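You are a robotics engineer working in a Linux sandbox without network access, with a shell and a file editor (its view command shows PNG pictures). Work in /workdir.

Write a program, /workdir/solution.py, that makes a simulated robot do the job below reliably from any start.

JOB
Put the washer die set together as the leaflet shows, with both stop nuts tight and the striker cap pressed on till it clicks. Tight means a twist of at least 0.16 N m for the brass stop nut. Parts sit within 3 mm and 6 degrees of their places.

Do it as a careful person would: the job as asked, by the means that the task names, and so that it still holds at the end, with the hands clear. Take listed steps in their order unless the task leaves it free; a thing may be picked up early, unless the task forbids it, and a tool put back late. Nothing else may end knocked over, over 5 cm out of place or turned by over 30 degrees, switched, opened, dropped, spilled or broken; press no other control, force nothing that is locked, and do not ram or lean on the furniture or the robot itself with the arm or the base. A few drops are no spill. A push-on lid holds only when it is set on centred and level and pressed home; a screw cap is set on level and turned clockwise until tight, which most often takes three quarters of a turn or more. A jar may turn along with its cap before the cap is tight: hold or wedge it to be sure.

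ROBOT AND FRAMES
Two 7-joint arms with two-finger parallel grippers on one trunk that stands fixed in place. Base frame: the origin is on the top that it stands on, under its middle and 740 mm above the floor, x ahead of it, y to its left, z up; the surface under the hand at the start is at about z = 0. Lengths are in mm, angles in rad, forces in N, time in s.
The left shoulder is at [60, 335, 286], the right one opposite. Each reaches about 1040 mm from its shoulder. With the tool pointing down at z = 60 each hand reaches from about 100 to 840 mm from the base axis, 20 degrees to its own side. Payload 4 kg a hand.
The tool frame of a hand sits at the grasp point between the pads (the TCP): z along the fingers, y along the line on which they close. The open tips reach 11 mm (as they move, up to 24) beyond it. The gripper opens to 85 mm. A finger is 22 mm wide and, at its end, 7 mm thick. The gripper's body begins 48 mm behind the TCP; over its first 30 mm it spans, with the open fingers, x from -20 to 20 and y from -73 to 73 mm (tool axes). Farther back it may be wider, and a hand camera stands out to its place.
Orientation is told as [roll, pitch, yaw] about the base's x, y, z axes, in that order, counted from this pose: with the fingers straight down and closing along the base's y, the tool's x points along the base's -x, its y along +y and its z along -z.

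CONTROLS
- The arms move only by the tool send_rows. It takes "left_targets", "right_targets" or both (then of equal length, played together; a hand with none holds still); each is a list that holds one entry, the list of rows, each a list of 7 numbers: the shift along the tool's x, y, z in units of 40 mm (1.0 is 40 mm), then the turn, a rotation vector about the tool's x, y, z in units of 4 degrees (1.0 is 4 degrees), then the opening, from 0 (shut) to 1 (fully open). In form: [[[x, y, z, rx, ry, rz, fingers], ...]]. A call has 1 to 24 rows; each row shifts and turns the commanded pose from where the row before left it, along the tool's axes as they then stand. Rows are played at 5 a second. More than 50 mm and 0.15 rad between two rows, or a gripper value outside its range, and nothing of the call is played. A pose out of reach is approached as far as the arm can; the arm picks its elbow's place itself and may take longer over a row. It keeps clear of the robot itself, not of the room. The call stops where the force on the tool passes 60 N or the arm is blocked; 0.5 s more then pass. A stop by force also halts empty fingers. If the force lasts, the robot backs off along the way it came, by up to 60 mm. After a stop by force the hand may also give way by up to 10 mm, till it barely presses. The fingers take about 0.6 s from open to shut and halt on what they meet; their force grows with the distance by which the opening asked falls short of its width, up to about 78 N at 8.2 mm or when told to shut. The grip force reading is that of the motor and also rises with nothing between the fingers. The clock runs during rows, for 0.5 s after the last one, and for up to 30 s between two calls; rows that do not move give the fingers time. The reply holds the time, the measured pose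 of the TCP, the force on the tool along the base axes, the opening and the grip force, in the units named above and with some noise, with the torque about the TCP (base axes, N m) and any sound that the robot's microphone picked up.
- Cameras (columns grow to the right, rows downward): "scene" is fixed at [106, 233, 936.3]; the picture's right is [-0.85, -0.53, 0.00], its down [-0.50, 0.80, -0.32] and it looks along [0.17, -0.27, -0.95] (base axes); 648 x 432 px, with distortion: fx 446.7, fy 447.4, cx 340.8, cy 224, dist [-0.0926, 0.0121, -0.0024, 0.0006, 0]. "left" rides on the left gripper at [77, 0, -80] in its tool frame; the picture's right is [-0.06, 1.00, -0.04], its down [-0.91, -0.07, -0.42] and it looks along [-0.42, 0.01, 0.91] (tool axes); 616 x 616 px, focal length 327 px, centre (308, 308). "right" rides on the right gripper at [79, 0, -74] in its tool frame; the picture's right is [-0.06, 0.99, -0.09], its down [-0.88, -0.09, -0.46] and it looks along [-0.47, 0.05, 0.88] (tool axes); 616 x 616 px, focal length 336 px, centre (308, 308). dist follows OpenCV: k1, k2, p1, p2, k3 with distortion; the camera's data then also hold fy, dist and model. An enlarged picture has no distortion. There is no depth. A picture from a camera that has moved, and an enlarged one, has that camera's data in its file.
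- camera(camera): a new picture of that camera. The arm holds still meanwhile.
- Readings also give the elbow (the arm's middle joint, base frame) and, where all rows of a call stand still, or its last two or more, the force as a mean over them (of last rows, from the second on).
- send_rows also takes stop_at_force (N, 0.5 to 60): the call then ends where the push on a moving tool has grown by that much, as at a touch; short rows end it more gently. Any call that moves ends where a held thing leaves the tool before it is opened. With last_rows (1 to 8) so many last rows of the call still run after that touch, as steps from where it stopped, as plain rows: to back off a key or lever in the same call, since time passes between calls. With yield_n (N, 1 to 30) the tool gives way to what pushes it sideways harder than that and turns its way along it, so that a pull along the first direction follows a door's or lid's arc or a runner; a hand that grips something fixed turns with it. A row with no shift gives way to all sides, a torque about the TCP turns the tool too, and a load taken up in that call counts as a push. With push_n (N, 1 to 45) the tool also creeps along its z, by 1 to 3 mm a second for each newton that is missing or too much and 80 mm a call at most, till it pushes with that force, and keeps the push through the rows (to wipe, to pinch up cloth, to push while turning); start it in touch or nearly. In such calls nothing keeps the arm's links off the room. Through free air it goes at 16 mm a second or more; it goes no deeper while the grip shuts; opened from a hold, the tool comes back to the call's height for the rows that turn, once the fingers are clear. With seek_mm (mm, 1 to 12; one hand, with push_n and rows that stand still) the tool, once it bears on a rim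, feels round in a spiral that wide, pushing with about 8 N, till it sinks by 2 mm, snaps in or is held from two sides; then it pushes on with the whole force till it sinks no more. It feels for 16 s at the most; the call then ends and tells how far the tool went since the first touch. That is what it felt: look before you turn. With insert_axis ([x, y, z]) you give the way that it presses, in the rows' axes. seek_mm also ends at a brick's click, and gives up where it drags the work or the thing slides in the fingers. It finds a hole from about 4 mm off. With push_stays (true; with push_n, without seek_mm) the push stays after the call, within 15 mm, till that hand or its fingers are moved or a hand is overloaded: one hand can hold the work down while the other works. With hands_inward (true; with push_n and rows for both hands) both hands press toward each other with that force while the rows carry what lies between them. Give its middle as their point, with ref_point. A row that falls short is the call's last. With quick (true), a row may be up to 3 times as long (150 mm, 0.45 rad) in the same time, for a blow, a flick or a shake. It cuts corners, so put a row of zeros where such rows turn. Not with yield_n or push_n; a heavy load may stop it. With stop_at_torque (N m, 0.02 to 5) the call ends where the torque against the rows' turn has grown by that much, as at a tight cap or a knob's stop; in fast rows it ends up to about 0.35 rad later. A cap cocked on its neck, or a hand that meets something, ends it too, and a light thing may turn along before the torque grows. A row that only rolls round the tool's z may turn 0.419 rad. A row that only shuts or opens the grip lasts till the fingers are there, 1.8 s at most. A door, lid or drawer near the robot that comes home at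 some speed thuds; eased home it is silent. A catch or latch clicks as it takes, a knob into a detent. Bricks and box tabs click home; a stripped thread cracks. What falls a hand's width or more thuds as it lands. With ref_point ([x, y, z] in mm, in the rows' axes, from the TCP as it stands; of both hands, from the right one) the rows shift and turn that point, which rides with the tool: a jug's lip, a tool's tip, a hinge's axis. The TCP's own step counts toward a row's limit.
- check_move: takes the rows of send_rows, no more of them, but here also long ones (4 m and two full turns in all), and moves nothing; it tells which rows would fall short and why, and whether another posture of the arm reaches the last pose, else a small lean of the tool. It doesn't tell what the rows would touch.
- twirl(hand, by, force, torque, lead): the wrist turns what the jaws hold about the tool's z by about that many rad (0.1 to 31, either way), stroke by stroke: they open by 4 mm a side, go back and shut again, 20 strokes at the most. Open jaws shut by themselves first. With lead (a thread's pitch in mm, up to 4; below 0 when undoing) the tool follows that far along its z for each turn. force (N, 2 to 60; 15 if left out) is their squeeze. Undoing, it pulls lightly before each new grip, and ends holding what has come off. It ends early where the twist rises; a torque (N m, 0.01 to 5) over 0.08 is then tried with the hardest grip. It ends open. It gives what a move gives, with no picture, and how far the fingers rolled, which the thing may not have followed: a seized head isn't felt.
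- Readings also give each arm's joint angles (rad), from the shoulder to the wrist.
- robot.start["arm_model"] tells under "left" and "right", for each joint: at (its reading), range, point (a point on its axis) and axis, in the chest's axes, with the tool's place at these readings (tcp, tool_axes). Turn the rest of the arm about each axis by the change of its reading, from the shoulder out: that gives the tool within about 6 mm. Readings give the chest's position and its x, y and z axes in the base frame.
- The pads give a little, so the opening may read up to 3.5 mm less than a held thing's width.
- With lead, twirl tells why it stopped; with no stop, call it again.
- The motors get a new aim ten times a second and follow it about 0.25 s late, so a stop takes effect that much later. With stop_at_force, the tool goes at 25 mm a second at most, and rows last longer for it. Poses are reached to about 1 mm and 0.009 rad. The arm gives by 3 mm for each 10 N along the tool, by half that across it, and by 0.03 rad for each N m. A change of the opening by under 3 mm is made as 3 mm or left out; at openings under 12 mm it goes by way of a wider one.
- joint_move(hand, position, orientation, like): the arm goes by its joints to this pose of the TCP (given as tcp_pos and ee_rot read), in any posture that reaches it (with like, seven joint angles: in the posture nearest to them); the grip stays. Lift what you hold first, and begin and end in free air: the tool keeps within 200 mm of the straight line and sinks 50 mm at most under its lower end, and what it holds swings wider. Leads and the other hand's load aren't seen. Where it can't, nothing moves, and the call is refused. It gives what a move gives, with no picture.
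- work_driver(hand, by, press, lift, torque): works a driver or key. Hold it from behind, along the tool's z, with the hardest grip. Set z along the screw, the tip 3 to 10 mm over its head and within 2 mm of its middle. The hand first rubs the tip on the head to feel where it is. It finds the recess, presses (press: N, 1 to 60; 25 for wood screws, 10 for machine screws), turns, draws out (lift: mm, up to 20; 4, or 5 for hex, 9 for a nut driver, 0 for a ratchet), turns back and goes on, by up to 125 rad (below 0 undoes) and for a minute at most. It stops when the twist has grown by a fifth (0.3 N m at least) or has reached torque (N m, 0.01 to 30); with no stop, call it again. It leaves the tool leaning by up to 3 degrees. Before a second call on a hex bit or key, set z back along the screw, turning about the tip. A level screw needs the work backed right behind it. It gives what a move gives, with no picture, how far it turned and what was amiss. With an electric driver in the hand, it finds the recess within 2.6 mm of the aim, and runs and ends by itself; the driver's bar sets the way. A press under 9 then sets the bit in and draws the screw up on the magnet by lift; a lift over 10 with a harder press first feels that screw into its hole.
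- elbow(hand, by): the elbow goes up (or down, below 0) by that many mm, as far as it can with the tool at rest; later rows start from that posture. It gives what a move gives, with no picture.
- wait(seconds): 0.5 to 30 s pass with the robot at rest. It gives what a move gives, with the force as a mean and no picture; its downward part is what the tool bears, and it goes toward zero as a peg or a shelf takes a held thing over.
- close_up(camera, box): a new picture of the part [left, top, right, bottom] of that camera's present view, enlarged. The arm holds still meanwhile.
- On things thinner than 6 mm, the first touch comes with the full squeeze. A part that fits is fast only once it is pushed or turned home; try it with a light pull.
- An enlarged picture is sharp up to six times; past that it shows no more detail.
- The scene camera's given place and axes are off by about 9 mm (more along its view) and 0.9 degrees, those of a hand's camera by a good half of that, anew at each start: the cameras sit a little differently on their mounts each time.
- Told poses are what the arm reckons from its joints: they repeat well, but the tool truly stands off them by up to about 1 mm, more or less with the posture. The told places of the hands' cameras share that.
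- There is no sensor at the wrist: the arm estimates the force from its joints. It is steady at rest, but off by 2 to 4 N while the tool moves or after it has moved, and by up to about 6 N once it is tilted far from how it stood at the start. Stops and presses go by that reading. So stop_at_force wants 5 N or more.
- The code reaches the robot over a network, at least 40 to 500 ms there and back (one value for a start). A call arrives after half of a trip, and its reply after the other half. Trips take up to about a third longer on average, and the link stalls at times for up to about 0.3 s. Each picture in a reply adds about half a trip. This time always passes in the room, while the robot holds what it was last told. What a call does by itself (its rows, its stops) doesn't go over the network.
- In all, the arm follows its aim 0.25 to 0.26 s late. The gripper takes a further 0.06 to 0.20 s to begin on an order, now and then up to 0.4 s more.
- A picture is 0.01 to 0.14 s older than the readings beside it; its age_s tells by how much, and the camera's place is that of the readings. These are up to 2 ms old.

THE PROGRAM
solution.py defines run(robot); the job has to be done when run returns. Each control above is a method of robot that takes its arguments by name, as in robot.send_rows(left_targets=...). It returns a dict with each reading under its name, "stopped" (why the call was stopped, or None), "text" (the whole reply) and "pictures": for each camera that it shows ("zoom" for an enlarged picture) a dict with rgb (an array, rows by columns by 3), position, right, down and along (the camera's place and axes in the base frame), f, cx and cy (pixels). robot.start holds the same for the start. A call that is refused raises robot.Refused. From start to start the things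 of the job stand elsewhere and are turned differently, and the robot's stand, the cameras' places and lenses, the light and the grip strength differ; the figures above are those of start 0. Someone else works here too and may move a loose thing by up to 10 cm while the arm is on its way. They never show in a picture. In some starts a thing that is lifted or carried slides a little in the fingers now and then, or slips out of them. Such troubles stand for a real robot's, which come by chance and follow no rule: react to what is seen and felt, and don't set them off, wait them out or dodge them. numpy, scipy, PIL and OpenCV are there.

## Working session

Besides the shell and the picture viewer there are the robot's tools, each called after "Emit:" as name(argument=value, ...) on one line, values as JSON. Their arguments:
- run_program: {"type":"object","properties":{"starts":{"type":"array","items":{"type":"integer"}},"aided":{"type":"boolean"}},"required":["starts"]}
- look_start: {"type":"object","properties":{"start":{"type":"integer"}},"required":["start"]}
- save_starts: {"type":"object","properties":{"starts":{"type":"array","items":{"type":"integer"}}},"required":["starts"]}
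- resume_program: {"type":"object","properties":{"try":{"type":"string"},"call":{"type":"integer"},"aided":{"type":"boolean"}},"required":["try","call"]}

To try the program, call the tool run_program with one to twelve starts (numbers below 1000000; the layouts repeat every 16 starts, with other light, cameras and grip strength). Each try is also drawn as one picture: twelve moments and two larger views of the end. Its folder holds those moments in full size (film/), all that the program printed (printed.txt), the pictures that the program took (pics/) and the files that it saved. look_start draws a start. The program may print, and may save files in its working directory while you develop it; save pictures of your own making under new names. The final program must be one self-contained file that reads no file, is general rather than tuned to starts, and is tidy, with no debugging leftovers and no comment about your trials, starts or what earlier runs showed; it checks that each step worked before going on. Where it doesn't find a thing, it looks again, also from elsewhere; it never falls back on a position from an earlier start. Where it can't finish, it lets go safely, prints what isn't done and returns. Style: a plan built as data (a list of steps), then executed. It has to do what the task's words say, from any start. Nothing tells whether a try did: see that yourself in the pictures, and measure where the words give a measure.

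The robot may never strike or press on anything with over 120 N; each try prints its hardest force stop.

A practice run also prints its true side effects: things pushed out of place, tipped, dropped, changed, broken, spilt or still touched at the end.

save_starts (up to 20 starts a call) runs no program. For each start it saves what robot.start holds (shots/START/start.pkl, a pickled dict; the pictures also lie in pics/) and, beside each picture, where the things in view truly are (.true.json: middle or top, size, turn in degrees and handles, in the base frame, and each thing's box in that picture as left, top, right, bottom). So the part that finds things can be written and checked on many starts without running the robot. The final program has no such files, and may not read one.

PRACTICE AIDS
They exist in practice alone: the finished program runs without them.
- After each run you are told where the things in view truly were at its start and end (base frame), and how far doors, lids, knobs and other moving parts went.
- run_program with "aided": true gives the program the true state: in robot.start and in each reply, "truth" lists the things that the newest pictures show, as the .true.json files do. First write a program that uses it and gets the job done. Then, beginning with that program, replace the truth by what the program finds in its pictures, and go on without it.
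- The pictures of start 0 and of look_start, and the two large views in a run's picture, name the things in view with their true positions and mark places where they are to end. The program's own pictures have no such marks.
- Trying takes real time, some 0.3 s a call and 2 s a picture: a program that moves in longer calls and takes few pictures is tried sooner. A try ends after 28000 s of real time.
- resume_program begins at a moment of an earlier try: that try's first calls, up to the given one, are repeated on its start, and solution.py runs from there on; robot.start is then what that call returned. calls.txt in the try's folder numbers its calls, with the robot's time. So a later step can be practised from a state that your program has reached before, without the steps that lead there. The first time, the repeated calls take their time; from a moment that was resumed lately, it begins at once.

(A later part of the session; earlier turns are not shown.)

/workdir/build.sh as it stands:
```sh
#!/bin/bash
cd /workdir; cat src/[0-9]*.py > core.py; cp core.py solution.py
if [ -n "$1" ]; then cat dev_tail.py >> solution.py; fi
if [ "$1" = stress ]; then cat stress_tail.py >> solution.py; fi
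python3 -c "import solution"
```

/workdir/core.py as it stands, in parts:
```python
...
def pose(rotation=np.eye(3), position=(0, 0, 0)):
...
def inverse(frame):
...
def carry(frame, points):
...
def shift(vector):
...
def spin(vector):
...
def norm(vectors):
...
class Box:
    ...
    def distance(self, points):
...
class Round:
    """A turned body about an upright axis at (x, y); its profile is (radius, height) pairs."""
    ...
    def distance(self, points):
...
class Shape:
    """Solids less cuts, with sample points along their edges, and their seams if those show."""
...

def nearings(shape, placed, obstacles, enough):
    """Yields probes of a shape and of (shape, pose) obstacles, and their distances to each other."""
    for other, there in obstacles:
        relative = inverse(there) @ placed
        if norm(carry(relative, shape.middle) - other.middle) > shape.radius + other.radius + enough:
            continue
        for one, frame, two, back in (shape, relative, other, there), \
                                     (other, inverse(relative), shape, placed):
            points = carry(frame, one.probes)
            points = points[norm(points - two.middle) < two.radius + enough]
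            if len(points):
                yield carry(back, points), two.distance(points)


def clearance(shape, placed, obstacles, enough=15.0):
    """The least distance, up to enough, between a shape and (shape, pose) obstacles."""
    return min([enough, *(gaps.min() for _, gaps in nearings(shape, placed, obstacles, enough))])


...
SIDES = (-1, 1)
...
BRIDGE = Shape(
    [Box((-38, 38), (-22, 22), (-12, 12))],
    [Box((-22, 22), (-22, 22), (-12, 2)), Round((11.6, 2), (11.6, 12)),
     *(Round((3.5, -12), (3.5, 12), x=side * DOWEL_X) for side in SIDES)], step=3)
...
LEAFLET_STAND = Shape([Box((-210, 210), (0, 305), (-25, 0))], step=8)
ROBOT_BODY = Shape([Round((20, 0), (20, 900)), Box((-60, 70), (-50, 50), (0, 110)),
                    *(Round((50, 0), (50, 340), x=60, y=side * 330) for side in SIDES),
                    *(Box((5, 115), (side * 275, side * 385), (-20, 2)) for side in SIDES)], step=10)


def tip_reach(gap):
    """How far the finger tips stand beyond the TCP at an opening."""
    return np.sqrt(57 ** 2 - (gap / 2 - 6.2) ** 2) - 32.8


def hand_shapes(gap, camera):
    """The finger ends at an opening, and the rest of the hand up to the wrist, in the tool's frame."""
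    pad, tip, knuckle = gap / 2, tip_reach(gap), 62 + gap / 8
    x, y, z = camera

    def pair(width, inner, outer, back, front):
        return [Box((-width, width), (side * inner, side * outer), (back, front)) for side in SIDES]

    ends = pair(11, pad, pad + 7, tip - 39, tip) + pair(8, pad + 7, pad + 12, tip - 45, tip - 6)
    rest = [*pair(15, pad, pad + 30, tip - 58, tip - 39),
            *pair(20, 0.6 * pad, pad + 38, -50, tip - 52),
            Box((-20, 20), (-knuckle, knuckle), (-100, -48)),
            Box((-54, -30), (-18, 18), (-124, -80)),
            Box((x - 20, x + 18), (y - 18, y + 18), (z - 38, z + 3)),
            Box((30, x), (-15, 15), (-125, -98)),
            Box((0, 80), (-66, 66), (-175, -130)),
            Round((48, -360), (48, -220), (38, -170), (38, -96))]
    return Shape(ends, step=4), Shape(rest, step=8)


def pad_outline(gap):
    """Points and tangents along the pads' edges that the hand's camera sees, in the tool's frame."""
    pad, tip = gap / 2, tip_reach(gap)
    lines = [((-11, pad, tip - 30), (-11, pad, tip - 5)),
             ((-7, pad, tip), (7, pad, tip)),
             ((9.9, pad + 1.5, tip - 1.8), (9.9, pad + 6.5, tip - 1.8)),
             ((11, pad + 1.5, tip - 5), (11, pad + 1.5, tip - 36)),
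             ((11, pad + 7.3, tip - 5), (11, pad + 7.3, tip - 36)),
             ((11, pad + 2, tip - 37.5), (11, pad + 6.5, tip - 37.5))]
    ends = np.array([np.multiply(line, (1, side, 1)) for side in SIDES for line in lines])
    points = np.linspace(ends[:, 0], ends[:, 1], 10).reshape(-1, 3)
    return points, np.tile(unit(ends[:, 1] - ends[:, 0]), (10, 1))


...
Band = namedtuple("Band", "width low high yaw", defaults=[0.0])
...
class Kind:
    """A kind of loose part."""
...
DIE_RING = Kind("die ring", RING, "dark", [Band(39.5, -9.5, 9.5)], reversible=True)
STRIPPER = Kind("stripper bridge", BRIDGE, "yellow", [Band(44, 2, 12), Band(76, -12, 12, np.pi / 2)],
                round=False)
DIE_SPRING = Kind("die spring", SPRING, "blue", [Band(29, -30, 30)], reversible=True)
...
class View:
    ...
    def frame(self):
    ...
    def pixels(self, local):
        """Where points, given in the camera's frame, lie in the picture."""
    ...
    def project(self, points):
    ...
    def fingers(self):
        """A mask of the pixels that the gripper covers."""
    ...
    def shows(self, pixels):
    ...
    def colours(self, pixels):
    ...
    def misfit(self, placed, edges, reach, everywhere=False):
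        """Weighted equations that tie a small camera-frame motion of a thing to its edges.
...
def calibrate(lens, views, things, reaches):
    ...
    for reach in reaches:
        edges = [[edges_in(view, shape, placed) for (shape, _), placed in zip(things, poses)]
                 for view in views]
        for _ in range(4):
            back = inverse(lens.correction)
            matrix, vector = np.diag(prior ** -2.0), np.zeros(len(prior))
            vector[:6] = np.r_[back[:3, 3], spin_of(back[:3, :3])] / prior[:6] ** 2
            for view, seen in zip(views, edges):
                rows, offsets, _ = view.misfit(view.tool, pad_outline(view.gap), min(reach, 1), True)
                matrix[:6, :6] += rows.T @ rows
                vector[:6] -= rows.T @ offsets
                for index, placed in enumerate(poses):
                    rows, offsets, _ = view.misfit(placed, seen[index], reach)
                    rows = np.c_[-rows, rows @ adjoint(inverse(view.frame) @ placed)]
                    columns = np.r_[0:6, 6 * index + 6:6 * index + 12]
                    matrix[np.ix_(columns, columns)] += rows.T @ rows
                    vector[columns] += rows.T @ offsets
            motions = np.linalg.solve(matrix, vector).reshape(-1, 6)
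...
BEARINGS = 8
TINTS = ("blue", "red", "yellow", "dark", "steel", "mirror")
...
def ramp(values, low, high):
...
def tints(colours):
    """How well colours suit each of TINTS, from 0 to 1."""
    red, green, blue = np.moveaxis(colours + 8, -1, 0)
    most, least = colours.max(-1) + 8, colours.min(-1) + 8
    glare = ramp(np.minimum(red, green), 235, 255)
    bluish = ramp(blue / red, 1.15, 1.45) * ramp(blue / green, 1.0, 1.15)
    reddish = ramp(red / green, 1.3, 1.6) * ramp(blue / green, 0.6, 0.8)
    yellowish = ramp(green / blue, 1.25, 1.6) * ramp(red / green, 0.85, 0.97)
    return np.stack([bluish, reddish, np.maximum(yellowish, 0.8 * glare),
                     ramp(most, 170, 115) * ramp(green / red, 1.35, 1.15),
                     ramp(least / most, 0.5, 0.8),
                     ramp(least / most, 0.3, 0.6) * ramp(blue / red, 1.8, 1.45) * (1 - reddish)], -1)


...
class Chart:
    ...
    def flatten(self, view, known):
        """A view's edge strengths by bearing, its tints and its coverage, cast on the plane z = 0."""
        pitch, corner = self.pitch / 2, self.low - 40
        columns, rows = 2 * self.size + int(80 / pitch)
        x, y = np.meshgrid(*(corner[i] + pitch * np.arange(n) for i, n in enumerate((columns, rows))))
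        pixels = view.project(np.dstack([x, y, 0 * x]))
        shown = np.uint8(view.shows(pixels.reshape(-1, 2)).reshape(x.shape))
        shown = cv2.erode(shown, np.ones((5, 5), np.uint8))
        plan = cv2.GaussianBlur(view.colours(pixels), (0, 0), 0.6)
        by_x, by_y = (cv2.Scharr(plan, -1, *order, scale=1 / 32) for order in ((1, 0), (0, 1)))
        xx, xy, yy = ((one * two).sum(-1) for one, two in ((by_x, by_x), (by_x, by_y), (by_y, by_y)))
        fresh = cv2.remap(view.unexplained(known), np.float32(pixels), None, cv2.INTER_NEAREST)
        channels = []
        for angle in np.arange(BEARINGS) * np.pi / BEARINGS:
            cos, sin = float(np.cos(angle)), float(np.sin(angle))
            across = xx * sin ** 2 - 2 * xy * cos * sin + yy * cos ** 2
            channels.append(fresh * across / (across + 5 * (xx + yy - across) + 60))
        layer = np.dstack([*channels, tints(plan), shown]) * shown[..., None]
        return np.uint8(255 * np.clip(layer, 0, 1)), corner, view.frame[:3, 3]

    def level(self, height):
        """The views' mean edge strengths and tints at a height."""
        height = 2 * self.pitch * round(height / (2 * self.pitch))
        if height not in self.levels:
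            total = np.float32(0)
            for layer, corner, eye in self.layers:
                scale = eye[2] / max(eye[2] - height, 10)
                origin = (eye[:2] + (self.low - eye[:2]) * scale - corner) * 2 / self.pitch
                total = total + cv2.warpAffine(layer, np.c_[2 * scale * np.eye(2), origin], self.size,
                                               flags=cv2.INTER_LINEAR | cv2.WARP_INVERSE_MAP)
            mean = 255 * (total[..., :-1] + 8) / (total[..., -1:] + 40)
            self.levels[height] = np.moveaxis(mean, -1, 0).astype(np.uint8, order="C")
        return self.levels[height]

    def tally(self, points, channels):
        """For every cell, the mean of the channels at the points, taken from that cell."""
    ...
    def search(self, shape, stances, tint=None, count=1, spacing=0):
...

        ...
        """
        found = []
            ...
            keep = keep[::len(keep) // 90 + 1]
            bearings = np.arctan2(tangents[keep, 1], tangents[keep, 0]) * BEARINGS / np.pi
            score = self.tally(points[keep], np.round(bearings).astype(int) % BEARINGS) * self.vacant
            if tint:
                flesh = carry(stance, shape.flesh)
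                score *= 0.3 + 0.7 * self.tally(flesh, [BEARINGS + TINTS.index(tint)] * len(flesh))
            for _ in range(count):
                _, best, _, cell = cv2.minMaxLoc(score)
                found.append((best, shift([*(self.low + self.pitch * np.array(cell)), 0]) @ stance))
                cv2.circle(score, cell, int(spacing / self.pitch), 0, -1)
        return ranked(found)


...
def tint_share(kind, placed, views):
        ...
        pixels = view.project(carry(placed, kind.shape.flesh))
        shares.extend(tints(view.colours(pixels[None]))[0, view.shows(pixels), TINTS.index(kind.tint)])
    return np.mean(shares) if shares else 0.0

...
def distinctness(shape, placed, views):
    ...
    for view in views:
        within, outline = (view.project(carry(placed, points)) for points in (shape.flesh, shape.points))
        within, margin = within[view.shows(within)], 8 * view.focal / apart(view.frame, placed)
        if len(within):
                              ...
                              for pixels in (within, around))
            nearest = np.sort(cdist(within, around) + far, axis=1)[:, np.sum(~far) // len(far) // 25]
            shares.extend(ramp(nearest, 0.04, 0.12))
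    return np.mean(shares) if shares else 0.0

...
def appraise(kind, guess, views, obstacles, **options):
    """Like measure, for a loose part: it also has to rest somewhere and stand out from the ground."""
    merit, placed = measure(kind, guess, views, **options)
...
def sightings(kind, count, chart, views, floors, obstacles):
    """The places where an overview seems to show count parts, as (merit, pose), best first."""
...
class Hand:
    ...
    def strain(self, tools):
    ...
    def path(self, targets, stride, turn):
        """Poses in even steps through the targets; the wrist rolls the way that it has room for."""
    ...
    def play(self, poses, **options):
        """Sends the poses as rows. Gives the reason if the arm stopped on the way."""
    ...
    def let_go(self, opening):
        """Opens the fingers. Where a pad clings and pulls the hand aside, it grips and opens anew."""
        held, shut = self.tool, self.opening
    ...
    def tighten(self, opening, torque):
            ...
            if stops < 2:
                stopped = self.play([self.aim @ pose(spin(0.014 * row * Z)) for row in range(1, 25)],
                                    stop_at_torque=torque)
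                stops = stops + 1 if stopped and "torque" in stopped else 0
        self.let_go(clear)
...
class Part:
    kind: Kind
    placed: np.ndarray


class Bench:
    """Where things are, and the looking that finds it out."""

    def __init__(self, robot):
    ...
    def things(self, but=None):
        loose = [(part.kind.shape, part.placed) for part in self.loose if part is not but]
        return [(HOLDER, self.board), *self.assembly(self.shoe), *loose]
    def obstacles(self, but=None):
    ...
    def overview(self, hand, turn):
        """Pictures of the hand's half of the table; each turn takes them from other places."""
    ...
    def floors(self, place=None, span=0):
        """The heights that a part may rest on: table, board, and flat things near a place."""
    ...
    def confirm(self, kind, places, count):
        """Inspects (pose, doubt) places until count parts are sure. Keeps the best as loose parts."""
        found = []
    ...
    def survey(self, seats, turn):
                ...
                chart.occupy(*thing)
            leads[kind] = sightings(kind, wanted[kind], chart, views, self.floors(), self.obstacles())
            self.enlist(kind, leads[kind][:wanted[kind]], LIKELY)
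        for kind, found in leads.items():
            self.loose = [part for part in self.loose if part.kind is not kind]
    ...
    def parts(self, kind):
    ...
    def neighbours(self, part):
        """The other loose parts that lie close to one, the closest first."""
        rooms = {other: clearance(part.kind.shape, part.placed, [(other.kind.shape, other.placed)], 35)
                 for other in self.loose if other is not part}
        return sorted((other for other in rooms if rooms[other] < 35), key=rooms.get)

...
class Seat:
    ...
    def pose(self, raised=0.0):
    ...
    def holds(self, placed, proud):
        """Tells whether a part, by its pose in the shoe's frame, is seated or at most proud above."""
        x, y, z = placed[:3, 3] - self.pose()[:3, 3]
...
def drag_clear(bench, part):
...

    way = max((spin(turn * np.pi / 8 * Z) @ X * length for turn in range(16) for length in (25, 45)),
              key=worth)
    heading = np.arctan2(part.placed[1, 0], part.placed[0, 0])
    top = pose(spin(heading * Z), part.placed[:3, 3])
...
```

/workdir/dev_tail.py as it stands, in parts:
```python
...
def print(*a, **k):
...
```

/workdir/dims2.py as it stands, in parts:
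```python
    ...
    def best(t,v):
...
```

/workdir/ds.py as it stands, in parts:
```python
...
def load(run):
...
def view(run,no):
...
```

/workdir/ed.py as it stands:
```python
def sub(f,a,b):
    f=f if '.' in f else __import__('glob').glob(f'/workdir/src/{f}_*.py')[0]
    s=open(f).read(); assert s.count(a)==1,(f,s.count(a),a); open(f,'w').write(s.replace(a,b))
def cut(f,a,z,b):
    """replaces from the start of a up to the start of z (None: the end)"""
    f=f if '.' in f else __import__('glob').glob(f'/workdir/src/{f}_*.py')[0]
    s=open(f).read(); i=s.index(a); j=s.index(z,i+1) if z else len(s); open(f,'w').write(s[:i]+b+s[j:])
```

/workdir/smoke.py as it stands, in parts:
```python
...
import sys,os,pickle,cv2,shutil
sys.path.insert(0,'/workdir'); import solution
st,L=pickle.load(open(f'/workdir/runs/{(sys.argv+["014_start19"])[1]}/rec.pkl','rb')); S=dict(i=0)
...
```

```bash
cd /workdir && cat > tmp/e3.py <<'E'
import sys; sys.path.insert(0,'/workdir')
from ed import *
cut('1','def nearings(','def clearance(','''def nearings(shape, placed, obstacles, enough):
    """Yields probes of a shape and of (shape, pose) obstacles, and their gaps to the other side."""
    for other, there in obstacles:
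        between = norm(carry(placed, shape.middle) - carry(there, other.middle))
        if between < shape.radius + other.radius + enough:
            for one, own, two, far in (shape, placed, other, there), (other, there, shape, placed):
                points = carry(inverse(far) @ own, one.probes)
                points = points[norm(points - two.middle) < two.radius + enough]
                if len(points):
                    yield carry(far, points), two.distance(points)


''')
cut('1','ROBOT_BODY = ','def tip_reach','''ROBOT_BODY = Shape(
    [Round((20, 0), (20, 900)), Box((-60, 70), (-50, 50), (0, 110)),
     *(Round((50, 0), (50, 340), x=60, y=side * 330) for side in SIDES),
     *(Box((5, 115), (side * 275, side * 385), (-20, 2)) for side in SIDES)], step=10)


''')
sub('1','''"""The finger ends at an opening, and the rest of the hand up to the wrist, in the tool's frame."""''','''"""The finger ends at an opening, and the rest of the hand and wrist, in the tool's frame."""''')
sub('1','''"""Points and tangents along the pads' edges that the hand's camera sees, in the tool's frame."""''','''"""Points and tangents along the pads' edges that the camera sees, in the tool's frame."""''')
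sub('1','''STRIPPER = Kind("stripper bridge", BRIDGE, "yellow", [Band(44, 2, 12), Band(76, -12, 12, np.pi / 2)],
                round=False)''','''STRIPPER = Kind("stripper bridge", BRIDGE, "yellow",
                [Band(44, 2, 12), Band(76, -12, 12, np.pi / 2)], round=False)''')
sub('2','''                rows, offsets, _ = view.misfit(view.tool, pad_outline(view.gap), min(reach, 1), True)
''','''                pads = pad_outline(view.gap)
                rows, offsets, _ = view.misfit(view.tool, pads, min(reach, 1), everywhere=True)
''')
sub('3','''    return np.stack([bluish, reddish, np.maximum(yellowish, 0.8 * glare),
                     ramp(most, 170, 115) * ramp(green / red, 1.35, 1.15),
                     ramp(least / most, 0.5, 0.8),
                     ramp(least / most, 0.3, 0.6) * ramp(blue / red, 1.8, 1.45) * (1 - reddish)], -1)
''','''    dark = ramp(most, 170, 115) * ramp(green / red, 1.35, 1.15)
    steel = ramp(least / most, 0.5, 0.8)
    mirror = ramp(least / most, 0.3, 0.6) * ramp(blue / red, 1.8, 1.45) * (1 - reddish)
    return np.stack([bluish, reddish, np.maximum(yellowish, 0.8 * glare), dark, steel, mirror], -1)
''')
sub('3','''"""A view's edge strengths by bearing, its tints and its coverage, cast on the plane z = 0."""''','''"""A view's edge strengths by bearing, tints and coverage, cast on the plane z = 0."""''')
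sub('3','''        x, y = np.meshgrid(*(corner[i] + pitch * np.arange(n) for i, n in enumerate((columns, rows))))
''','''        x, y = corner[:, None, None] + pitch * np.mgrid[:rows, :columns][::-1]
''')
sub('3','''        xx, xy, yy = ((one * two).sum(-1) for one, two in ((by_x, by_x), (by_x, by_y), (by_y, by_y)))
''','''        xx, xy, yy = (by_x * by_x).sum(-1), (by_x * by_y).sum(-1), (by_y * by_y).sum(-1)
''')
sub('3','''                total = total + cv2.warpAffine(layer, np.c_[2 * scale * np.eye(2), origin], self.size,
                                               flags=cv2.INTER_LINEAR | cv2.WARP_INVERSE_MAP)
''','''                warp = np.c_[2 * scale * np.eye(2), origin]
                total = total + cv2.warpAffine(layer, warp, self.size,
                                               flags=cv2.INTER_LINEAR | cv2.WARP_INVERSE_MAP)
''')
sub('3','''                score *= 0.3 + 0.7 * self.tally(flesh, [BEARINGS + TINTS.index(tint)] * len(flesh))
''','''                score *= 0.3 + 0.7 * self.tally(flesh, [BEARINGS + TINTS.index(tint)] * len(flesh))
''')
sub('3','''                found.append((best, shift([*(self.low + self.pitch * np.array(cell)), 0]) @ stance))
''','''                x, y = self.low + self.pitch * np.array(cell)
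                found.append((best, shift((x, y, 0)) @ stance))
''')
sub('3','''            bearings = np.arctan2(tangents[keep, 1], tangents[keep, 0]) * BEARINGS / np.pi
            score = self.tally(points[keep], np.round(bearings).astype(int) % BEARINGS) * self.vacant
''','''            bearings = np.round(np.arctan2(tangents[keep, 1], tangents[keep, 0]) * BEARINGS / np.pi)
            score = self.tally(points[keep], bearings.astype(int) % BEARINGS) * self.vacant
''')
sub('3','''        shares.extend(tints(view.colours(pixels[None]))[0, view.shows(pixels), TINTS.index(kind.tint)])
''','''        suits, = tints(view.colours(pixels[None]))
        shares.extend(suits[view.shows(pixels), TINTS.index(kind.tint)])
''')
sub('3','''        within, outline = (view.project(carry(placed, points)) for points in (shape.flesh, shape.points))
''','''        within = view.project(carry(placed, shape.flesh))
        outline = view.project(carry(placed, shape.points))
''')
sub('3','''            nearest = np.sort(cdist(within, around) + far, axis=1)[:, np.sum(~far) // len(far) // 25]
            shares.extend(ramp(nearest, 0.04, 0.12))
''','''            unlike = np.sort(cdist(within, around) + far, axis=1)
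            shares.extend(ramp(unlike[:, np.sum(~far) // len(far) // 25], 0.04, 0.12))
''')
sub('3','''"""Like measure, for a loose part: it also has to rest somewhere and stand out from the ground."""''','''"""Like measure, for a loose part, which has to rest somewhere and stand out from the ground."""''')
sub('4','''"""Opens the fingers. Where a pad clings and pulls the hand aside, it grips and opens anew."""''','''"""Opens the fingers. If a pad clings and pulls the hand aside, it grips and opens anew."""''')
sub('4','''                stopped = self.play([self.aim @ pose(spin(0.014 * row * Z)) for row in range(1, 25)],
                                    stop_at_torque=torque)
''','''                roll = [self.aim @ pose(spin(0.014 * row * Z)) for row in range(1, 25)]
                stopped = self.play(roll, stop_at_torque=torque)
''')
sub('6','''"""Inspects (pose, doubt) places until count parts are sure. Keeps the best as loose parts."""''','''"""Inspects (pose, doubt) places until count parts are sure, and enlists the best."""''')
sub('6','''            leads[kind] = sightings(kind, wanted[kind], chart, views, self.floors(), self.obstacles())
''','''            leads[kind] = sightings(kind, wanted[kind], chart, views, self.floors(),
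                                    self.obstacles())
''')
sub('6','''        rooms = {other: clearance(part.kind.shape, part.placed, [(other.kind.shape, other.placed)], 35)
                 for other in self.loose if other is not part}
''','''        rooms = {other: clearance(*part.thing, [other.thing], 35)
                 for other in self.loose if other is not part}
''')
sub('6','''    placed: np.ndarray
''','''    placed: np.ndarray

    @property
    def thing(self):
        return self.kind.shape, self.placed
''')
sub('6','[(part.kind.shape, part.placed) for part in self.loose if part is not but]','[part.thing for part in self.loose if part is not but]')
sub('7','''"""Tells whether a part, by its pose in the shoe's frame, is seated or at most proud above."""''','''"""Tells whether a pose in the shoe's frame is in the seat, or at most proud above it."""''')
sub('7','''    way = max((spin(turn * np.pi / 8 * Z) @ X * length for turn in range(16) for length in (25, 45)),
              key=worth)
''','''    ways = [spin(turn * np.pi / 8 * Z) @ X * length for turn in range(16) for length in (25, 45)]
    way = max(ways, key=worth)
''')
E
python3 - < tmp/e3.py && ./build.sh && awk 'length>100{print FILENAME": "FNR": "$0}' src/*.py; ./build.sh stress && time python3 smoke.py 018_start32 && tail -5 tmp/smoke/log.txt | cut -c1-200; grep -c Traceback tmp/smoke/log.txt
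```

```text
src/3_search.py: 187:             grid, sides = np.dstack(np.meshgrid(*axes)).reshape(-1, 2), ConvexHull(outline).equations
replayed 60 of 451
[50 146s] lower die ring short 0.3 drift [-0.2  0.   0.2] t0.4 y0.1 cpu 0.0
[53 149s]   fit#9 check_seat RING q0.67 [355.  -19.9  36.6] t0.1 y-81.7 moved [ 0.  -0.6  0.5]
[58 158s] inspect stripper bridge merit 0.79 [382.5 216.9  23.5] t0.0 y-17.8 from [382.5 216.8  23.9] cpu 5.1
[58 158s] plan_move stripper bridge left cost 1.5 open 62 grasp z23.0 pitch 0; tool [382.5 216.9  46.4] t180.0 y-17.8 -> [355.  -19.3  70.1] t180.0 y-81.7 cpu 0.0
[60 168s] end; cpu 51
0
real	0m49.653s
user	0m50.336s
sys	0m0.818s
```

```bash
cd /workdir && python3 - <<'E'
import sys; sys.path.insert(0,'/workdir')
from ed import *
sub('3','''            grid, sides = np.dstack(np.meshgrid(*axes)).reshape(-1, 2), ConvexHull(outline).equations
''','''            grid = np.dstack(np.meshgrid(*axes)).reshape(-1, 2)
            sides = ConvexHull(outline).equations
''')
E
./build.sh stress && cp core.py tmp/core020.py && python3 smoke.py 018_start32 && grep -c Traceback tmp/smoke/log.txt
python3 - <<'E'
import sys,pickle,types; sys.path.insert(0,'/workdir')
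from core import *
st,L=pickle.load(open('/workdir/runs/018_start35/rec.pkl','rb')); B=Bench(types.SimpleNamespace(start=st))
for h in B.hands:
    h.swing_to=lambda t,h=h:print(h.name,t[:3,3].round(),h.strain(t).round(1),end='; '); h.look=lambda:None
B.call=lambda h:h
for t in range(8):
    B.overview(B.hands[0],t); print()
E
```

```text
replayed 60 of 451
0
left [370. 280. 380.] [0.3]; left [340.  30. 380.] [0.2]; 
left [402. 330. 380.] [0.3]; left [372.  80. 380.] [0.2]; 
left [344. 335. 380.] [0.3]; left [314.  85. 380.] [0.2]; 
left [280. 288. 380.] [0.4]; left [250.  38. 380.] [0.2]; 
left [405. 235. 380.] [0.3]; left [375. -15. 380.] [0.2]; 
left [351. 222. 380.] [0.3]; left [321. -28. 380.] [0.2]; 
left [271. 263. 380.] [0.4]; left [241.  13. 380.] [0.2]; 
left [405. 319. 380.] [0.3]; left [375.  69. 380.] [0.2]; 
```

Emit:
run_program(starts=[40,41,42,43,44,45,46,47,50,51,53,55])

```text
start 40: the program ran to its end; ended at 1656 s after 500 calls; force stops 0; side effects: none; picture: runs/020_start40/film.png
truly, at the start (base frame, mm): die shoe middle [425.0, 13.0, 63.0], turned 98.0 degrees; die ring middle [445.0, 151.0, 16.0], turned -47.0 degrees; yellow stripper bridge middle [369.0, 249.0, 17.0], turned 46.0 degrees; blue die spring middle [363.0, -143.0, 35.0], turned 47.0 degrees; blue die spring middle [234.0, 207.0, 35.0], turned -81.0 degrees; punch plate middle [249.0, 63.0, 13.0], turned 95.0 degrees; blanking punch middle [459.0, 238.0, 41.0], turned 5.0 degrees; red striker cap middle [426.0, -189.0, 16.0], turned 19.0 degrees; brass stop nut middle [417.0, -240.0, 14.0], turned -164.0 degrees; brass stop nut middle [271.0, -201.0, 14.0], turned -117.0 degrees; washer die set leaflet middle [607.0, 9.0, 125.0], turned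 -93.0 degrees; washer die set kit board middle [354.0, 23.0, 11.0], turned -90.0 degrees
truly, at the end (base frame, mm): die shoe middle [424.0, 13.0, 63.0], turned 98.0 degrees; die ring middle [424.0, 13.0, 30.0], turned 169.0 degrees; yellow stripper bridge middle [425.0, 13.0, 41.0], turned -82.0 degrees; blue die spring middle [416.0, 73.0, 59.0], turned 58.0 degrees; blue die spring middle [433.0, -46.0, 59.0], turned 14.0 degrees; punch plate middle [425.0, 13.0, 97.0], turned 98.0 degrees; red striker cap middle [424.0, 12.0, 124.0], turned 37.0 degrees; brass stop nut middle [433.0, -46.0, 114.0], turned -112.0 degrees; brass stop nut middle [416.0, 72.0, 114.0], turned 37.0 degrees; washer die set leaflet middle [607.0, 9.0, 125.0], turned -93.0 degrees; washer die set kit board middle [354.0, 23.0, 11.0], turned -90.0 degrees
The die set is together.

start 41: the program ran to its end; ended at 1651 s after 500 calls; force stops 0; side effects: die set plate was dropped, not set down; die set spring was dropped, not set down; die set spring was dropped, not set down; picture: runs/020_start41/film.png
truly, at the start (base frame, mm): die shoe middle [364.0, -33.0, 60.0], turned -73.0 degrees; die ring middle [387.0, 151.0, 13.0], turned 56.0 degrees; yellow stripper bridge middle [312.0, 154.0, 14.0], turned 173.0 degrees; blue die spring middle [319.0, 303.0, 4.0], turned -3.0 degrees; blue die spring middle [419.0, -240.0, 32.0], turned 148.0 degrees; punch plate middle [212.0, -49.0, 10.0], turned -100.0 degrees; blanking punch middle [281.0, 95.0, 38.0], turned 39.0 degrees; red striker cap middle [334.0, -159.0, 13.0], turned -31.0 degrees; brass stop nut middle [206.0, -162.0, 11.0], turned -175.0 degrees; brass stop nut middle [219.0, -276.0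, 11.0], turned -29.0 degrees; washer die set leaflet middle [573.0, -21.0, 123.0], turned -92.0 degrees; washer die set kit board middle [324.0, -22.0, 8.0], turned -91.0 degrees
truly, at the end (base frame, mm): die shoe middle [364.0, -33.0, 60.0], turned -73.0 degrees; yellow stripper bridge middle [364.0, -33.0, 38.0], turned -73.0 degrees; blue die spring middle [382.0, -90.0, 56.0], turned 68.0 degrees; blue die spring middle [347.0, 25.0, 56.0], turned 34.0 degrees; punch plate middle [364.0, -33.0, 94.0], turned -73.0 degrees; blanking punch middle [365.0, -33.0, 82.0], turned -6.0 degrees; red striker cap middle [365.0, -33.0, 121.0], turned 69.0 degrees; brass stop nut middle [347.0, 25.0, 112.0], turned 140.0 degrees; brass stop nut middle [382.0, -90.0, 112.0], turned -52.0 degrees; washer die set leaflet middle [573.0, -21.0, 123.0], turned -92.0 degrees; washer die set kit board middle [324.0, -22.0, 8.0], turned -91.0 degrees
The die set is together.

start 42: the program ran to its end; ended at 3730 s after 860 calls; force stops 0; side effects: die set plate was dropped, not set down; die set die was dropped, not set down; die set nut was dropped, not set down; die set spring was dropped, not set down; die set punch was dropped, not set down; picture: runs/020_start42/film.png
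truly, at the start (base frame, mm): die shoe middle [412.0, -9.0, 65.0], turned 86.0 degrees; die ring middle [443.0, 187.0, 18.0], turned -179.0 degrees; yellow stripper bridge middle [297.0, 144.0, 19.0], turned 138.0 degrees; blue die spring middle [310.0, 244.0, 37.0], turned 78.0 degrees; blue die spring middle [283.0, -75.0, 37.0], turned -103.0 degrees; punch plate middle [264.0, 33.0, 15.0], turned -41.0 degrees; blanking punch middle [457.0, -182.0, 43.0], turned 113.0 degrees; red striker cap middle [365.0, -203.0, 18.0], turned 90.0 degrees; brass stop nut middle [319.0, -101.0, 16.0], turned 7.0 degrees; brass stop nut middle [181.0, -228.0, 4.0], turned 110.0 degrees; washer die set leaflet middle [601.0, 5.0, 127.0], turned -88.0 degrees; washer die set kit board middle [336.0, -3.0, 13.0], turned -88.0 degrees
truly, at the end (base frame, mm): die shoe middle [412.0, -9.0, 65.0], turned 86.0 degrees; yellow stripper bridge middle [413.0, -9.0, 43.0], turned 86.0 degrees; blue die spring middle [408.0, -69.0, 61.0], turned -56.0 degrees; blue die spring middle [417.0, 51.0, 61.0], turned -48.0 degrees; punch plate middle [413.0, -9.0, 99.0], turned -94.0 degrees; blanking punch middle [487.0, -149.0, 15.0], turned 80.0 degrees; red striker cap middle [365.0, -203.0, 18.0], turned 90.0 degrees; brass stop nut middle [417.0, 51.0, 116.0], turned -77.0 degrees; brass stop nut middle [408.0, -69.0, 116.0], turned 151.0 degrees; washer die set leaflet middle [621.0, 8.0, 132.0], turned -82.0 degrees; washer die set kit board middle [336.0, -3.0, 13.0], turned -88.0 degrees
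Not done: put the punch through the plate; set the striker cap on the punch; press the striker cap home

start 43: the program did not end by itself; ended at 1389 s after 431 calls; force stops 0; side effects: none; picture: runs/020_start43/film.png
truly, at the start (base frame, mm): die shoe middle [394.0, -65.0, 62.0], turned -93.0 degrees; die ring middle [440.0, -265.0, 15.0], turned -61.0 degrees; yellow stripper bridge middle [439.0, 125.0, 16.0], turned -169.0 degrees; blue die spring middle [381.0, 262.0, 6.0], turned -179.0 degrees; blue die spring middle [306.0, 105.0, 34.0], turned -29.0 degrees; punch plate middle [251.0, -68.0, 12.0], turned -131.0 degrees; blanking punch middle [519.0, -145.0, 13.0], turned 90.0 degrees; red striker cap middle [475.0, -39.0, 15.0], turned -99.0 degrees; brass stop nut middle [380.0, -299.0, 13.0], turned 2.0 degrees; brass stop nut middle [189.0, -272.0, 1.0], turned 18.0 degrees; washer die set leaflet middle [647.0, -77.0, 124.0], turned -90.0 degrees; washer die set kit board middle [359.0, -63.0, 10.0], turned -93.0 degrees
truly, at the end (base frame, mm): die shoe middle [393.0, -65.0, 62.0], turned -93.0 degrees; die ring middle [393.0, -65.0, 29.0], turned -94.0 degrees; yellow stripper bridge middle [358.0, 210.0, 15.0], turned 39.0 degrees; blue die spring middle [756.0, 217.0, 6.0], turned 174.0 degrees; blue die spring middle [306.0, 105.0, 34.0], turned -29.0 degrees; punch plate middle [251.0, -68.0, 12.0], turned -131.0 degrees; blanking punch middle [519.0, -145.0, 13.0], turned 90.0 degrees; red striker cap middle [521.0, 73.0, 3.0], turned 163.0 degrees; brass stop nut middle [379.0, -299.0, 13.0], turned 2.0 degrees; brass stop nut middle [189.0, -272.0, 1.0], turned 18.0 degrees; washer die set kit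 board middle [359.0, -63.0, 10.0], turned -93.0 degrees

start 44: the program ran to its end; ended at 3407 s after 824 calls; force stops 0; side effects: none; picture: runs/020_start44/film.png
truly, at the start (base frame, mm): die shoe middle [378.0, 87.0, 67.0], turned -88.0 degrees; die ring middle [350.0, -129.0, 20.0], turned 138.0 degrees; yellow stripper bridge middle [294.0, 282.0, 21.0], turned -71.0 degrees; blue die spring middle [210.0, 227.0, 39.0], turned -162.0 degrees; blue die spring middle [313.0, 343.0, 39.0], turned -135.0 degrees; punch plate middle [239.0, 109.0, 17.0], turned 90.0 degrees; blanking punch middle [363.0, -66.0, 45.0], turned 35.0 degrees; red striker cap middle [429.0, 253.0, 20.0], turned -73.0 degrees; brass stop nut middle [326.0, -168.0, 18.0], turned -135.0 degrees; brass stop nut middle [280.0, -183.0, 18.0], turned 15.0 degrees; washer die set leaflet middle [610.0, 128.0, 130.0], turned -89.0 degrees; washer die set kit board middle [343.0, 86.0, 15.0], turned -88.0 degrees
truly, at the end (base frame, mm): die shoe middle [378.0, 87.0, 67.0], turned -88.0 degrees; die ring middle [378.0, 87.0, 34.0], turned -161.0 degrees; yellow stripper bridge middle [378.0, 86.0, 45.0], turned -88.0 degrees; blue die spring middle [376.0, 147.0, 63.0], turned -146.0 degrees; punch plate middle [239.0, 109.0, 17.0], turned 90.0 degrees; blanking punch middle [363.0, -66.0, 45.0], turned 35.0 degrees; red striker cap middle [429.0, 253.0, 20.0], turned -73.0 degrees; brass stop nut middle [326.0, -168.0, 18.0], turned -135.0 degrees; brass stop nut middle [280.0, -183.0, 18.0], turned 15.0 degrees; washer die set leaflet middle [610.0, 128.0, 130.0], turned -89.0 degrees; washer die set kit board middle [343.0, 86.0, 15.0], turned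 -88.0 degrees
Not done: slip the second spring on its post; slide the punch plate on the posts; set the first stop nut on its stud; screw the first stop nut tight; set the second stop nut on its stud; screw the second stop nut tight; put the punch through the plate; set the striker cap on the punch; press the striker cap home

start 45: the program ran to its end; ended at 3636 s after 882 calls; force stops 0; side effects: die set punch was dropped, not set down; die set nut was dropped, not set down; die set plate was dropped, not set down; die set die was dropped, not set down; die set spring was dropped, not set down; die set stripper was dropped, not set down; picture: runs/020_start45/film.png
truly, at the start (base frame, mm): die shoe middle [359.0, -19.0, 64.0], turned 84.0 degrees; die ring middle [385.0, 103.0, 17.0], turned -114.0 degrees; yellow stripper bridge middle [276.0, 118.0, 18.0], turned 112.0 degrees; blue die spring middle [167.0, 132.0, 36.0], turned 163.0 degrees; blue die spring middle [103.0, 238.0, 9.0], turned -105.0 degrees; punch plate middle [170.0, -9.0, 14.0], turned -167.0 degrees; blanking punch middle [337.0, -209.0, 42.0], turned 53.0 degrees; red striker cap middle [284.0, -191.0, 17.0], turned 155.0 degrees; brass stop nut middle [177.0, -177.0, 15.0], turned 131.0 degrees; brass stop nut middle [184.0, -291.0, 7.0], turned -67.0 degrees; washer die set leaflet middle [538.0, -23.0, 127.0], turned -93.0 degrees; washer die set kit board middle [274.0, -8.0, 12.0], turned -93.0 degrees
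truly, at the end (base frame, mm): die shoe middle [359.0, -19.0, 64.0], turned 84.0 degrees; yellow stripper bridge middle [359.0, -19.0, 42.0], turned 84.0 degrees; blue die spring middle [365.0, 41.0, 60.0], turned 127.0 degrees; blue die spring middle [352.0, -78.0, 60.0], turned -39.0 degrees; punch plate middle [359.0, -18.0, 98.0], turned -96.0 degrees; blanking punch middle [359.0, -19.0, 86.0], turned 73.0 degrees; red striker cap middle [359.0, -19.0, 125.0], turned 130.0 degrees; brass stop nut middle [365.0, 41.0, 116.0], turned -55.0 degrees; brass stop nut middle [352.0, -78.0, 116.0], turned 22.0 degrees; washer die set leaflet middle [538.0, -23.0, 127.0], turned -93.0 degrees; washer die set kit board middle [274.0, -7.0, 12.0], turned -93.0 degrees
The die set is together.

start 46: the program ran to its end; ended at 1713 s after 494 calls; force stops 0; side effects: die set stripper was dropped, not set down; die set spring was dropped, not set down; die set spring was dropped, not set down; picture: runs/020_start46/film.png
truly, at the start (base frame, mm): die shoe middle [374.0, 13.0, 70.0], turned -112.0 degrees; die ring middle [434.0, -253.0, 23.0], turned 42.0 degrees; yellow stripper bridge middle [420.0, 170.0, 24.0], turned -67.0 degrees; blue die spring middle [297.0, 204.0, 42.0], turned 68.0 degrees; blue die spring middle [209.0, -184.0, 42.0], turned 4.0 degrees; punch plate middle [230.0, -26.0, 20.0], turned 66.0 degrees; blanking punch middle [351.0, -198.0, 48.0], turned -158.0 degrees; red striker cap middle [321.0, 133.0, 23.0], turned -101.0 degrees; brass stop nut middle [298.0, -175.0, 21.0], turned -52.0 degrees; brass stop nut middle [192.0, -297.0, 9.0], turned -80.0 degrees; washer die set leaflet middle [582.0, -24.0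, 132.0], turned -86.0 degrees; washer die set kit board middle [327.0, -53.0, 18.0], turned -86.0 degrees
truly, at the end (base frame, mm): die shoe middle [374.0, 13.0, 70.0], turned -112.0 degrees; yellow stripper bridge middle [375.0, 13.0, 48.0], turned 69.0 degrees; blue die spring middle [397.0, 68.0, 66.0], turned 106.0 degrees; blue die spring middle [352.0, -43.0, 66.0], turned -81.0 degrees; punch plate middle [375.0, 13.0, 104.0], turned -112.0 degrees; blanking punch middle [375.0, 13.0, 92.0], turned -14.0 degrees; red striker cap middle [375.0, 13.0, 131.0], turned 172.0 degrees; brass stop nut middle [397.0, 69.0, 121.0], turned 11.0 degrees; brass stop nut middle [352.0, -43.0, 121.0], turned -120.0 degrees; washer die set leaflet middle [582.0, -24.0, 132.0], turned -86.0 degrees; washer die set kit board middle [327.0, -53.0, 18.0], turned -86.0 degrees
The die set is together.

start 47: the program ran to its end; ended at 2024 s after 541 calls; force stops 0; side effects: die set stripper was dropped, not set down; die set nut was dropped, not set down; die set spring was dropped, not set down; picture: runs/020_start47/film.png
truly, at the start (base frame, mm): die shoe middle [352.0, 154.0, 70.0], turned -77.0 degrees; die ring middle [465.0, 153.0, 23.0], turned 111.0 degrees; yellow stripper bridge middle [366.0, 329.0, 24.0], turned 164.0 degrees; blue die spring middle [280.0, 378.0, 42.0], turned 117.0 degrees; blue die spring middle [369.0, -33.0, 42.0], turned -164.0 degrees; punch plate middle [223.0, 135.0, 20.0], turned 97.0 degrees; blanking punch middle [334.0, 9.0, 48.0], turned 88.0 degrees; red striker cap middle [488.0, 1.0, 23.0], turned 104.0 degrees; brass stop nut middle [456.0, -89.0, 21.0], turned 170.0 degrees; brass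 stop nut middle [227.0, -138.0, 9.0], turned -18.0 degrees; washer die set leaflet middle [605.0, 165.0, 133.0], turned -83.0 degrees; washer die set kit board middle [342.0, 135.0, 18.0], turned -83.0 degrees
truly, at the end (base frame, mm): die shoe middle [353.0, 155.0, 70.0], turned -77.0 degrees; yellow stripper bridge middle [353.0, 154.0, 48.0], turned 103.0 degrees; blue die spring middle [339.0, 213.0, 66.0], turned 106.0 degrees; blue die spring middle [366.0, 96.0, 66.0], turned -74.0 degrees; punch plate middle [353.0, 154.0, 104.0], turned 103.0 degrees; blanking punch middle [353.0, 154.0, 92.0], turned 105.0 degrees; red striker cap middle [353.0, 154.0, 131.0], turned 109.0 degrees; brass stop nut middle [339.0, 213.0, 121.0], turned -132.0 degrees; brass stop nut middle [366.0, 96.0, 121.0], turned -57.0 degrees; washer die set kit board middle [342.0, 135.0, 18.0], turned -83.0 degrees; washer die set leaflet middle [605.0, 165.0, 133.0], turned -83.0 degrees
The die set is together.

start 50: the program ran to its end; ended at 4802 s after 1048 calls; force stops 0; side effects: die set punch was dropped, not set down; die set nut was dropped, not set down; die set spring was dropped, not set down; picture: runs/020_start50/film.png
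truly, at the start (base frame, mm): die shoe middle [358.0, 24.0, 68.0], turned -83.0 degrees; die ring middle [414.0, 186.0, 21.0], turned 39.0 degrees; yellow stripper bridge middle [297.0, 203.0, 22.0], turned 97.0 degrees; blue die spring middle [213.0, -123.0, 40.0], turned 147.0 degrees; blue die spring middle [306.0, 284.0, 40.0], turned -85.0 degrees; punch plate middle [234.0, 37.0, 18.0], turned -107.0 degrees; blanking punch middle [470.0, -152.0, 46.0], turned -68.0 degrees; red striker cap middle [391.0, -208.0, 21.0], turned -85.0 degrees; brass stop nut middle [330.0, -237.0, 19.0], turned -160.0 degrees; brass stop nut middle [177.0, -222.0, 7.0], turned 159.0 degrees; washer die set leaflet middle [590.0, 43.0, 131.0], turned -84.0 degrees; washer die set kit board middle [323.0, 20.0, 16.0], turned -83.0 degrees
truly, at the end (base frame, mm): die shoe middle [358.0, 24.0, 68.0], turned -83.0 degrees; die ring middle [358.0, 23.0, 35.0], turned 149.0 degrees; yellow stripper bridge middle [358.0, 24.0, 46.0], turned 97.0 degrees; blue die spring middle [365.0, -36.0, 64.0], turned 94.0 degrees; blue die spring middle [351.0, 83.0, 64.0], turned 5.0 degrees; punch plate middle [358.0, 23.0, 102.0], turned -83.0 degrees; blanking punch middle [501.0, -32.0, 12.0], turned -10.0 degrees; red striker cap middle [391.0, -208.0, 21.0], turned -85.0 degrees; brass stop nut middle [351.0, 83.0, 120.0], turned -38.0 degrees; brass stop nut middle [365.0, -36.0, 120.0], turned -168.0 degrees; washer die set leaflet middle [608.0, 45.0, 131.0], turned -83.0 degrees; washer die set kit board middle [323.0, 20.0, 16.0], turned -83.0 degrees
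Not done: put the punch through the plate; set the striker cap on the punch; press the striker cap home

start 51: the program ran to its end; ended at 1781 s after 517 calls; force stops 0; side effects: die set nut was dropped, not set down; die set spring was dropped, not set down; picture: runs/020_start51/film.png
truly, at the start (base frame, mm): die shoe middle [435.0, 71.0, 69.0], turned 86.0 degrees; die ring middle [439.0, 257.0, 22.0], turned 170.0 degrees; yellow stripper bridge middle [360.0, 284.0, 23.0], turned 73.0 degrees; blue die spring middle [220.0, 365.0, 29.0], turned 113.0 degrees; blue die spring middle [372.0, 351.0, 41.0], turned -150.0 degrees; punch plate middle [245.0, 187.0, 19.0], turned -66.0 degrees; blanking punch middle [428.0, -123.0, 47.0], turned -115.0 degrees; red striker cap middle [493.0, -102.0, 22.0], turned -110.0 degrees; brass stop nut middle [235.0, -91.0, 10.0], turned -178.0 degrees; brass stop nut middle [292.0, -219.0, 8.0], turned -15.0 degrees; washer die set kit board middle [360.0, 93.0, 17.0], turned -84.0 degrees; washer die set leaflet middle [612.0, 208.0, 132.0], turned -83.0 degrees
truly, at the end (base frame, mm): die shoe middle [435.0, 71.0, 69.0], turned 86.0 degrees; yellow stripper bridge middle [435.0, 71.0, 47.0], turned -94.0 degrees; blue die spring middle [431.0, 12.0, 65.0], turned 135.0 degrees; blue die spring middle [440.0, 131.0, 65.0], turned 10.0 degrees; punch plate middle [435.0, 72.0, 103.0], turned -94.0 degrees; blanking punch middle [435.0, 71.0, 91.0], turned 49.0 degrees; red striker cap middle [435.0, 71.0, 130.0], turned -21.0 degrees; brass stop nut middle [439.0, 131.0, 121.0], turned -7.0 degrees; brass stop nut middle [431.0, 11.0, 121.0], turned -97.0 degrees; washer die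 set kit board middle [360.0, 93.0, 17.0], turned -84.0 degrees; washer die set leaflet middle [612.0, 208.0, 132.0], turned -83.0 degrees
The die set is together.

start 53: the program ran to its end; ended at 3733 s after 866 calls; force stops 0; side effects: die set nut on the floor; die set spring was dropped, not set down; die set nut was dropped, not set down; die set plate was dropped, not set down; picture: runs/020_start53/film.png
truly, at the start (base frame, mm): die shoe middle [357.0, 14.0, 66.0], turned -113.0 degrees; die ring middle [424.0, 175.0, 19.0], turned 167.0 degrees; yellow stripper bridge middle [313.0, 200.0, 20.0], turned -36.0 degrees; blue die spring middle [258.0, 253.0, 38.0], turned 27.0 degrees; blue die spring middle [223.0, 164.0, 38.0], turned -72.0 degrees; punch plate middle [259.0, -137.0, 16.0], turned -72.0 degrees; blanking punch middle [466.0, -67.0, 44.0], turned -29.0 degrees; red striker cap middle [375.0, -183.0, 19.0], turned -46.0 degrees; brass stop nut middle [447.0, -231.0, 17.0], turned 48.0 degrees; brass stop nut middle [297.0, -274.0, 8.0], turned -100.0 degrees; washer die set leaflet middle [593.0, 92.0, 129.0], turned -85.0 degrees; washer die set kit board middle [349.0, 14.0, 14.0], turned -85.0 degrees
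truly, at the end (base frame, mm): die shoe middle [357.0, 14.0, 66.0], turned -114.0 degrees; die ring middle [357.0, 14.0, 33.0], turned 172.0 degrees; yellow stripper bridge middle [357.0, 14.0, 44.0], turned -114.0 degrees; blue die spring middle [333.0, -41.0, 62.0], turned 64.0 degrees; blue die spring middle [381.0, 69.0, 62.0], turned 21.0 degrees; punch plate middle [357.0, 14.0, 100.0], turned 66.0 degrees; blanking punch middle [469.0, -69.0, 44.0], turned -29.0 degrees; red striker cap middle [375.0, -183.0, 19.0], turned -46.0 degrees; brass stop nut middle [381.0, 69.0, 118.0], turned -179.0 degrees; washer die set leaflet middle [593.0, 92.0, 129.0], turned -85.0 degrees; washer die set kit board middle [349.0, 14.0, 14.0], turned -85.0 degrees
Not done: set the second stop nut on its stud; screw the second stop nut tight; put the punch through the plate; set the striker cap on the punch; press the striker cap home

start 55: the program ran to its end; ended at 2333 s after 629 calls; force stops 0; side effects: die set die was dropped, not set down; die set plate was dropped, not set down; die set spring was dropped, not set down; picture: runs/020_start55/film.png
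truly, at the start (base frame, mm): die shoe middle [378.0, 58.0, 67.0], turned -94.0 degrees; die ring middle [425.0, 212.0, 20.0], turned 121.0 degrees; yellow stripper bridge middle [316.0, 213.0, 21.0], turned 72.0 degrees; blue die spring middle [313.0, 302.0, 39.0], turned -150.0 degrees; blue die spring middle [374.0, -83.0, 39.0], turned -106.0 degrees; punch plate middle [240.0, 28.0, 17.0], turned -140.0 degrees; blanking punch middle [233.0, 183.0, 45.0], turned 167.0 degrees; red striker cap middle [410.0, -157.0, 20.0], turned -6.0 degrees; brass stop nut middle [231.0, 106.0, 18.0], turned -102.0 degrees; brass stop nut middle [230.0, -167.0, 9.0], turned -18.0 degrees; washer die set leaflet middle [596.0, 86.0, 129.0], turned -85.0 degrees; washer die set kit board middle [353.0, 51.0, 15.0], turned -85.0 degrees
truly, at the end (base frame, mm): die shoe middle [378.0, 58.0, 67.0], turned -94.0 degrees; die ring middle [378.0, 58.0, 34.0], turned -127.0 degrees; yellow stripper bridge middle [378.0, 58.0, 45.0], turned -94.0 degrees; blue die spring middle [383.0, 119.0, 63.0], turned -153.0 degrees; blue die spring middle [374.0, -2.0, 63.0], turned 137.0 degrees; punch plate middle [379.0, 58.0, 101.0], turned -94.0 degrees; blanking punch middle [378.0, 58.0, 89.0], turned -145.0 degrees; red striker cap middle [378.0, 58.0, 128.0], turned 157.0 degrees; brass stop nut middle [383.0, 118.0, 118.0], turned -44.0 degrees; brass stop nut middle [374.0, -2.0, 118.0], turned 1.0 degrees; washer die set kit board middle [353.0, 51.0, 15.0], turned -85.0 degrees; washer die set leaflet middle [596.0, 86.0, 129.0], turned -85.0 degrees
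The die set is together.
```

```bash
cd /workdir; ls runs/020_start43 | grep -v "^o"; cat runs/020_start43/printed.txt | tail; tail -3 runs/020_start43/calls.txt; grep "PRINT\|DROPPED" runs/020_start43/log.txt | cut -c1-200; tail -8 runs/020_start43/log.txt | cut -c1-220
```

```text
calls.txt
film
film.png
log.txt
pics
printed.txt
solution.py
429 1384.0 s camera
430 1388.2 s joint_move
431 1388.4 s camera
[71 213s] PRINT set the stripper bridge on its dowels: the stripper bridge is not where it was
[107 351s] PRINT set the stripper bridge on its dowels: the left hand was stopped: stopped in row 15 (left hand): the held thing left the tool; the commanded pose is now the measured one
[170 547s] DROPPED at [394.  -63.8 107.2]
[170 547s] PRINT set the stripper bridge on its dowels: the left hand was stopped: dropped on purpose
[277 935s] PRINT set the stripper bridge on its dowels: the left hand was stopped: stopped in row 5 (left hand): the held thing left the tool; the commanded pose is now the measured one
[359 1189s] PRINT set the stripper bridge on its dowels: the left hand was stopped: stopped in row 4 (left hand): the held thing left the tool; the commanded pose is now the measured one
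[419 1364s] PRINT set the stripper bridge on its dowels: the left hand was stopped: stopped in row 12 (left hand): the held thing left the tool; the commanded pose is now the measured one
[410 1340s] plan_move stripper bridge none cpu 0.3
[410 1340s] plan_move stripper bridge left cost 6.6 open 85 grasp z13.6 pitch 30; tool [480.  348.7  17.6] t120.0 y-65.0 -> [433.5 146.5  29.1] t150.0 y45.0 cpu 0.9
[413 1353s]   fit#77 take BRIDGE q0.84 [486.5 335.7  13.3] t90.3 y25.0 moved [ 0.8 -0.7 -0.5]
[415 1357s]    send_rows left {'stop_at_force': 10} pos [480.3 348.8  17.4] F [-2.0, -0.8, -2.1] gap 85.1 | None | 
[419 1364s]    send_rows left {} pos [463.2 274.6 164.1] F [0.2, -0.3, -1.2] gap 67.1 | stopped in row 12 (left hand): the held thing left the tool; the commanded pose is now the measured one | heard: thud
[419 1364s] PRINT set the stripper bridge on its dowels: the left hand was stopped: stopped in row 12 (left hand): the held thing left the tool; the commanded pose is now the measured one
[431 1388s]   fit#78 ranked GROUP q0.58 [393.6 -64.3   3.5] t0.0 y-93.2 moved [0.  0.2 0. ]
[431 1388s]   fit#79 ranked GROUP q0.58 [393.6 -64.3   3.5] t0.0 y-93.2 moved [0.  0.2 0. ]
```

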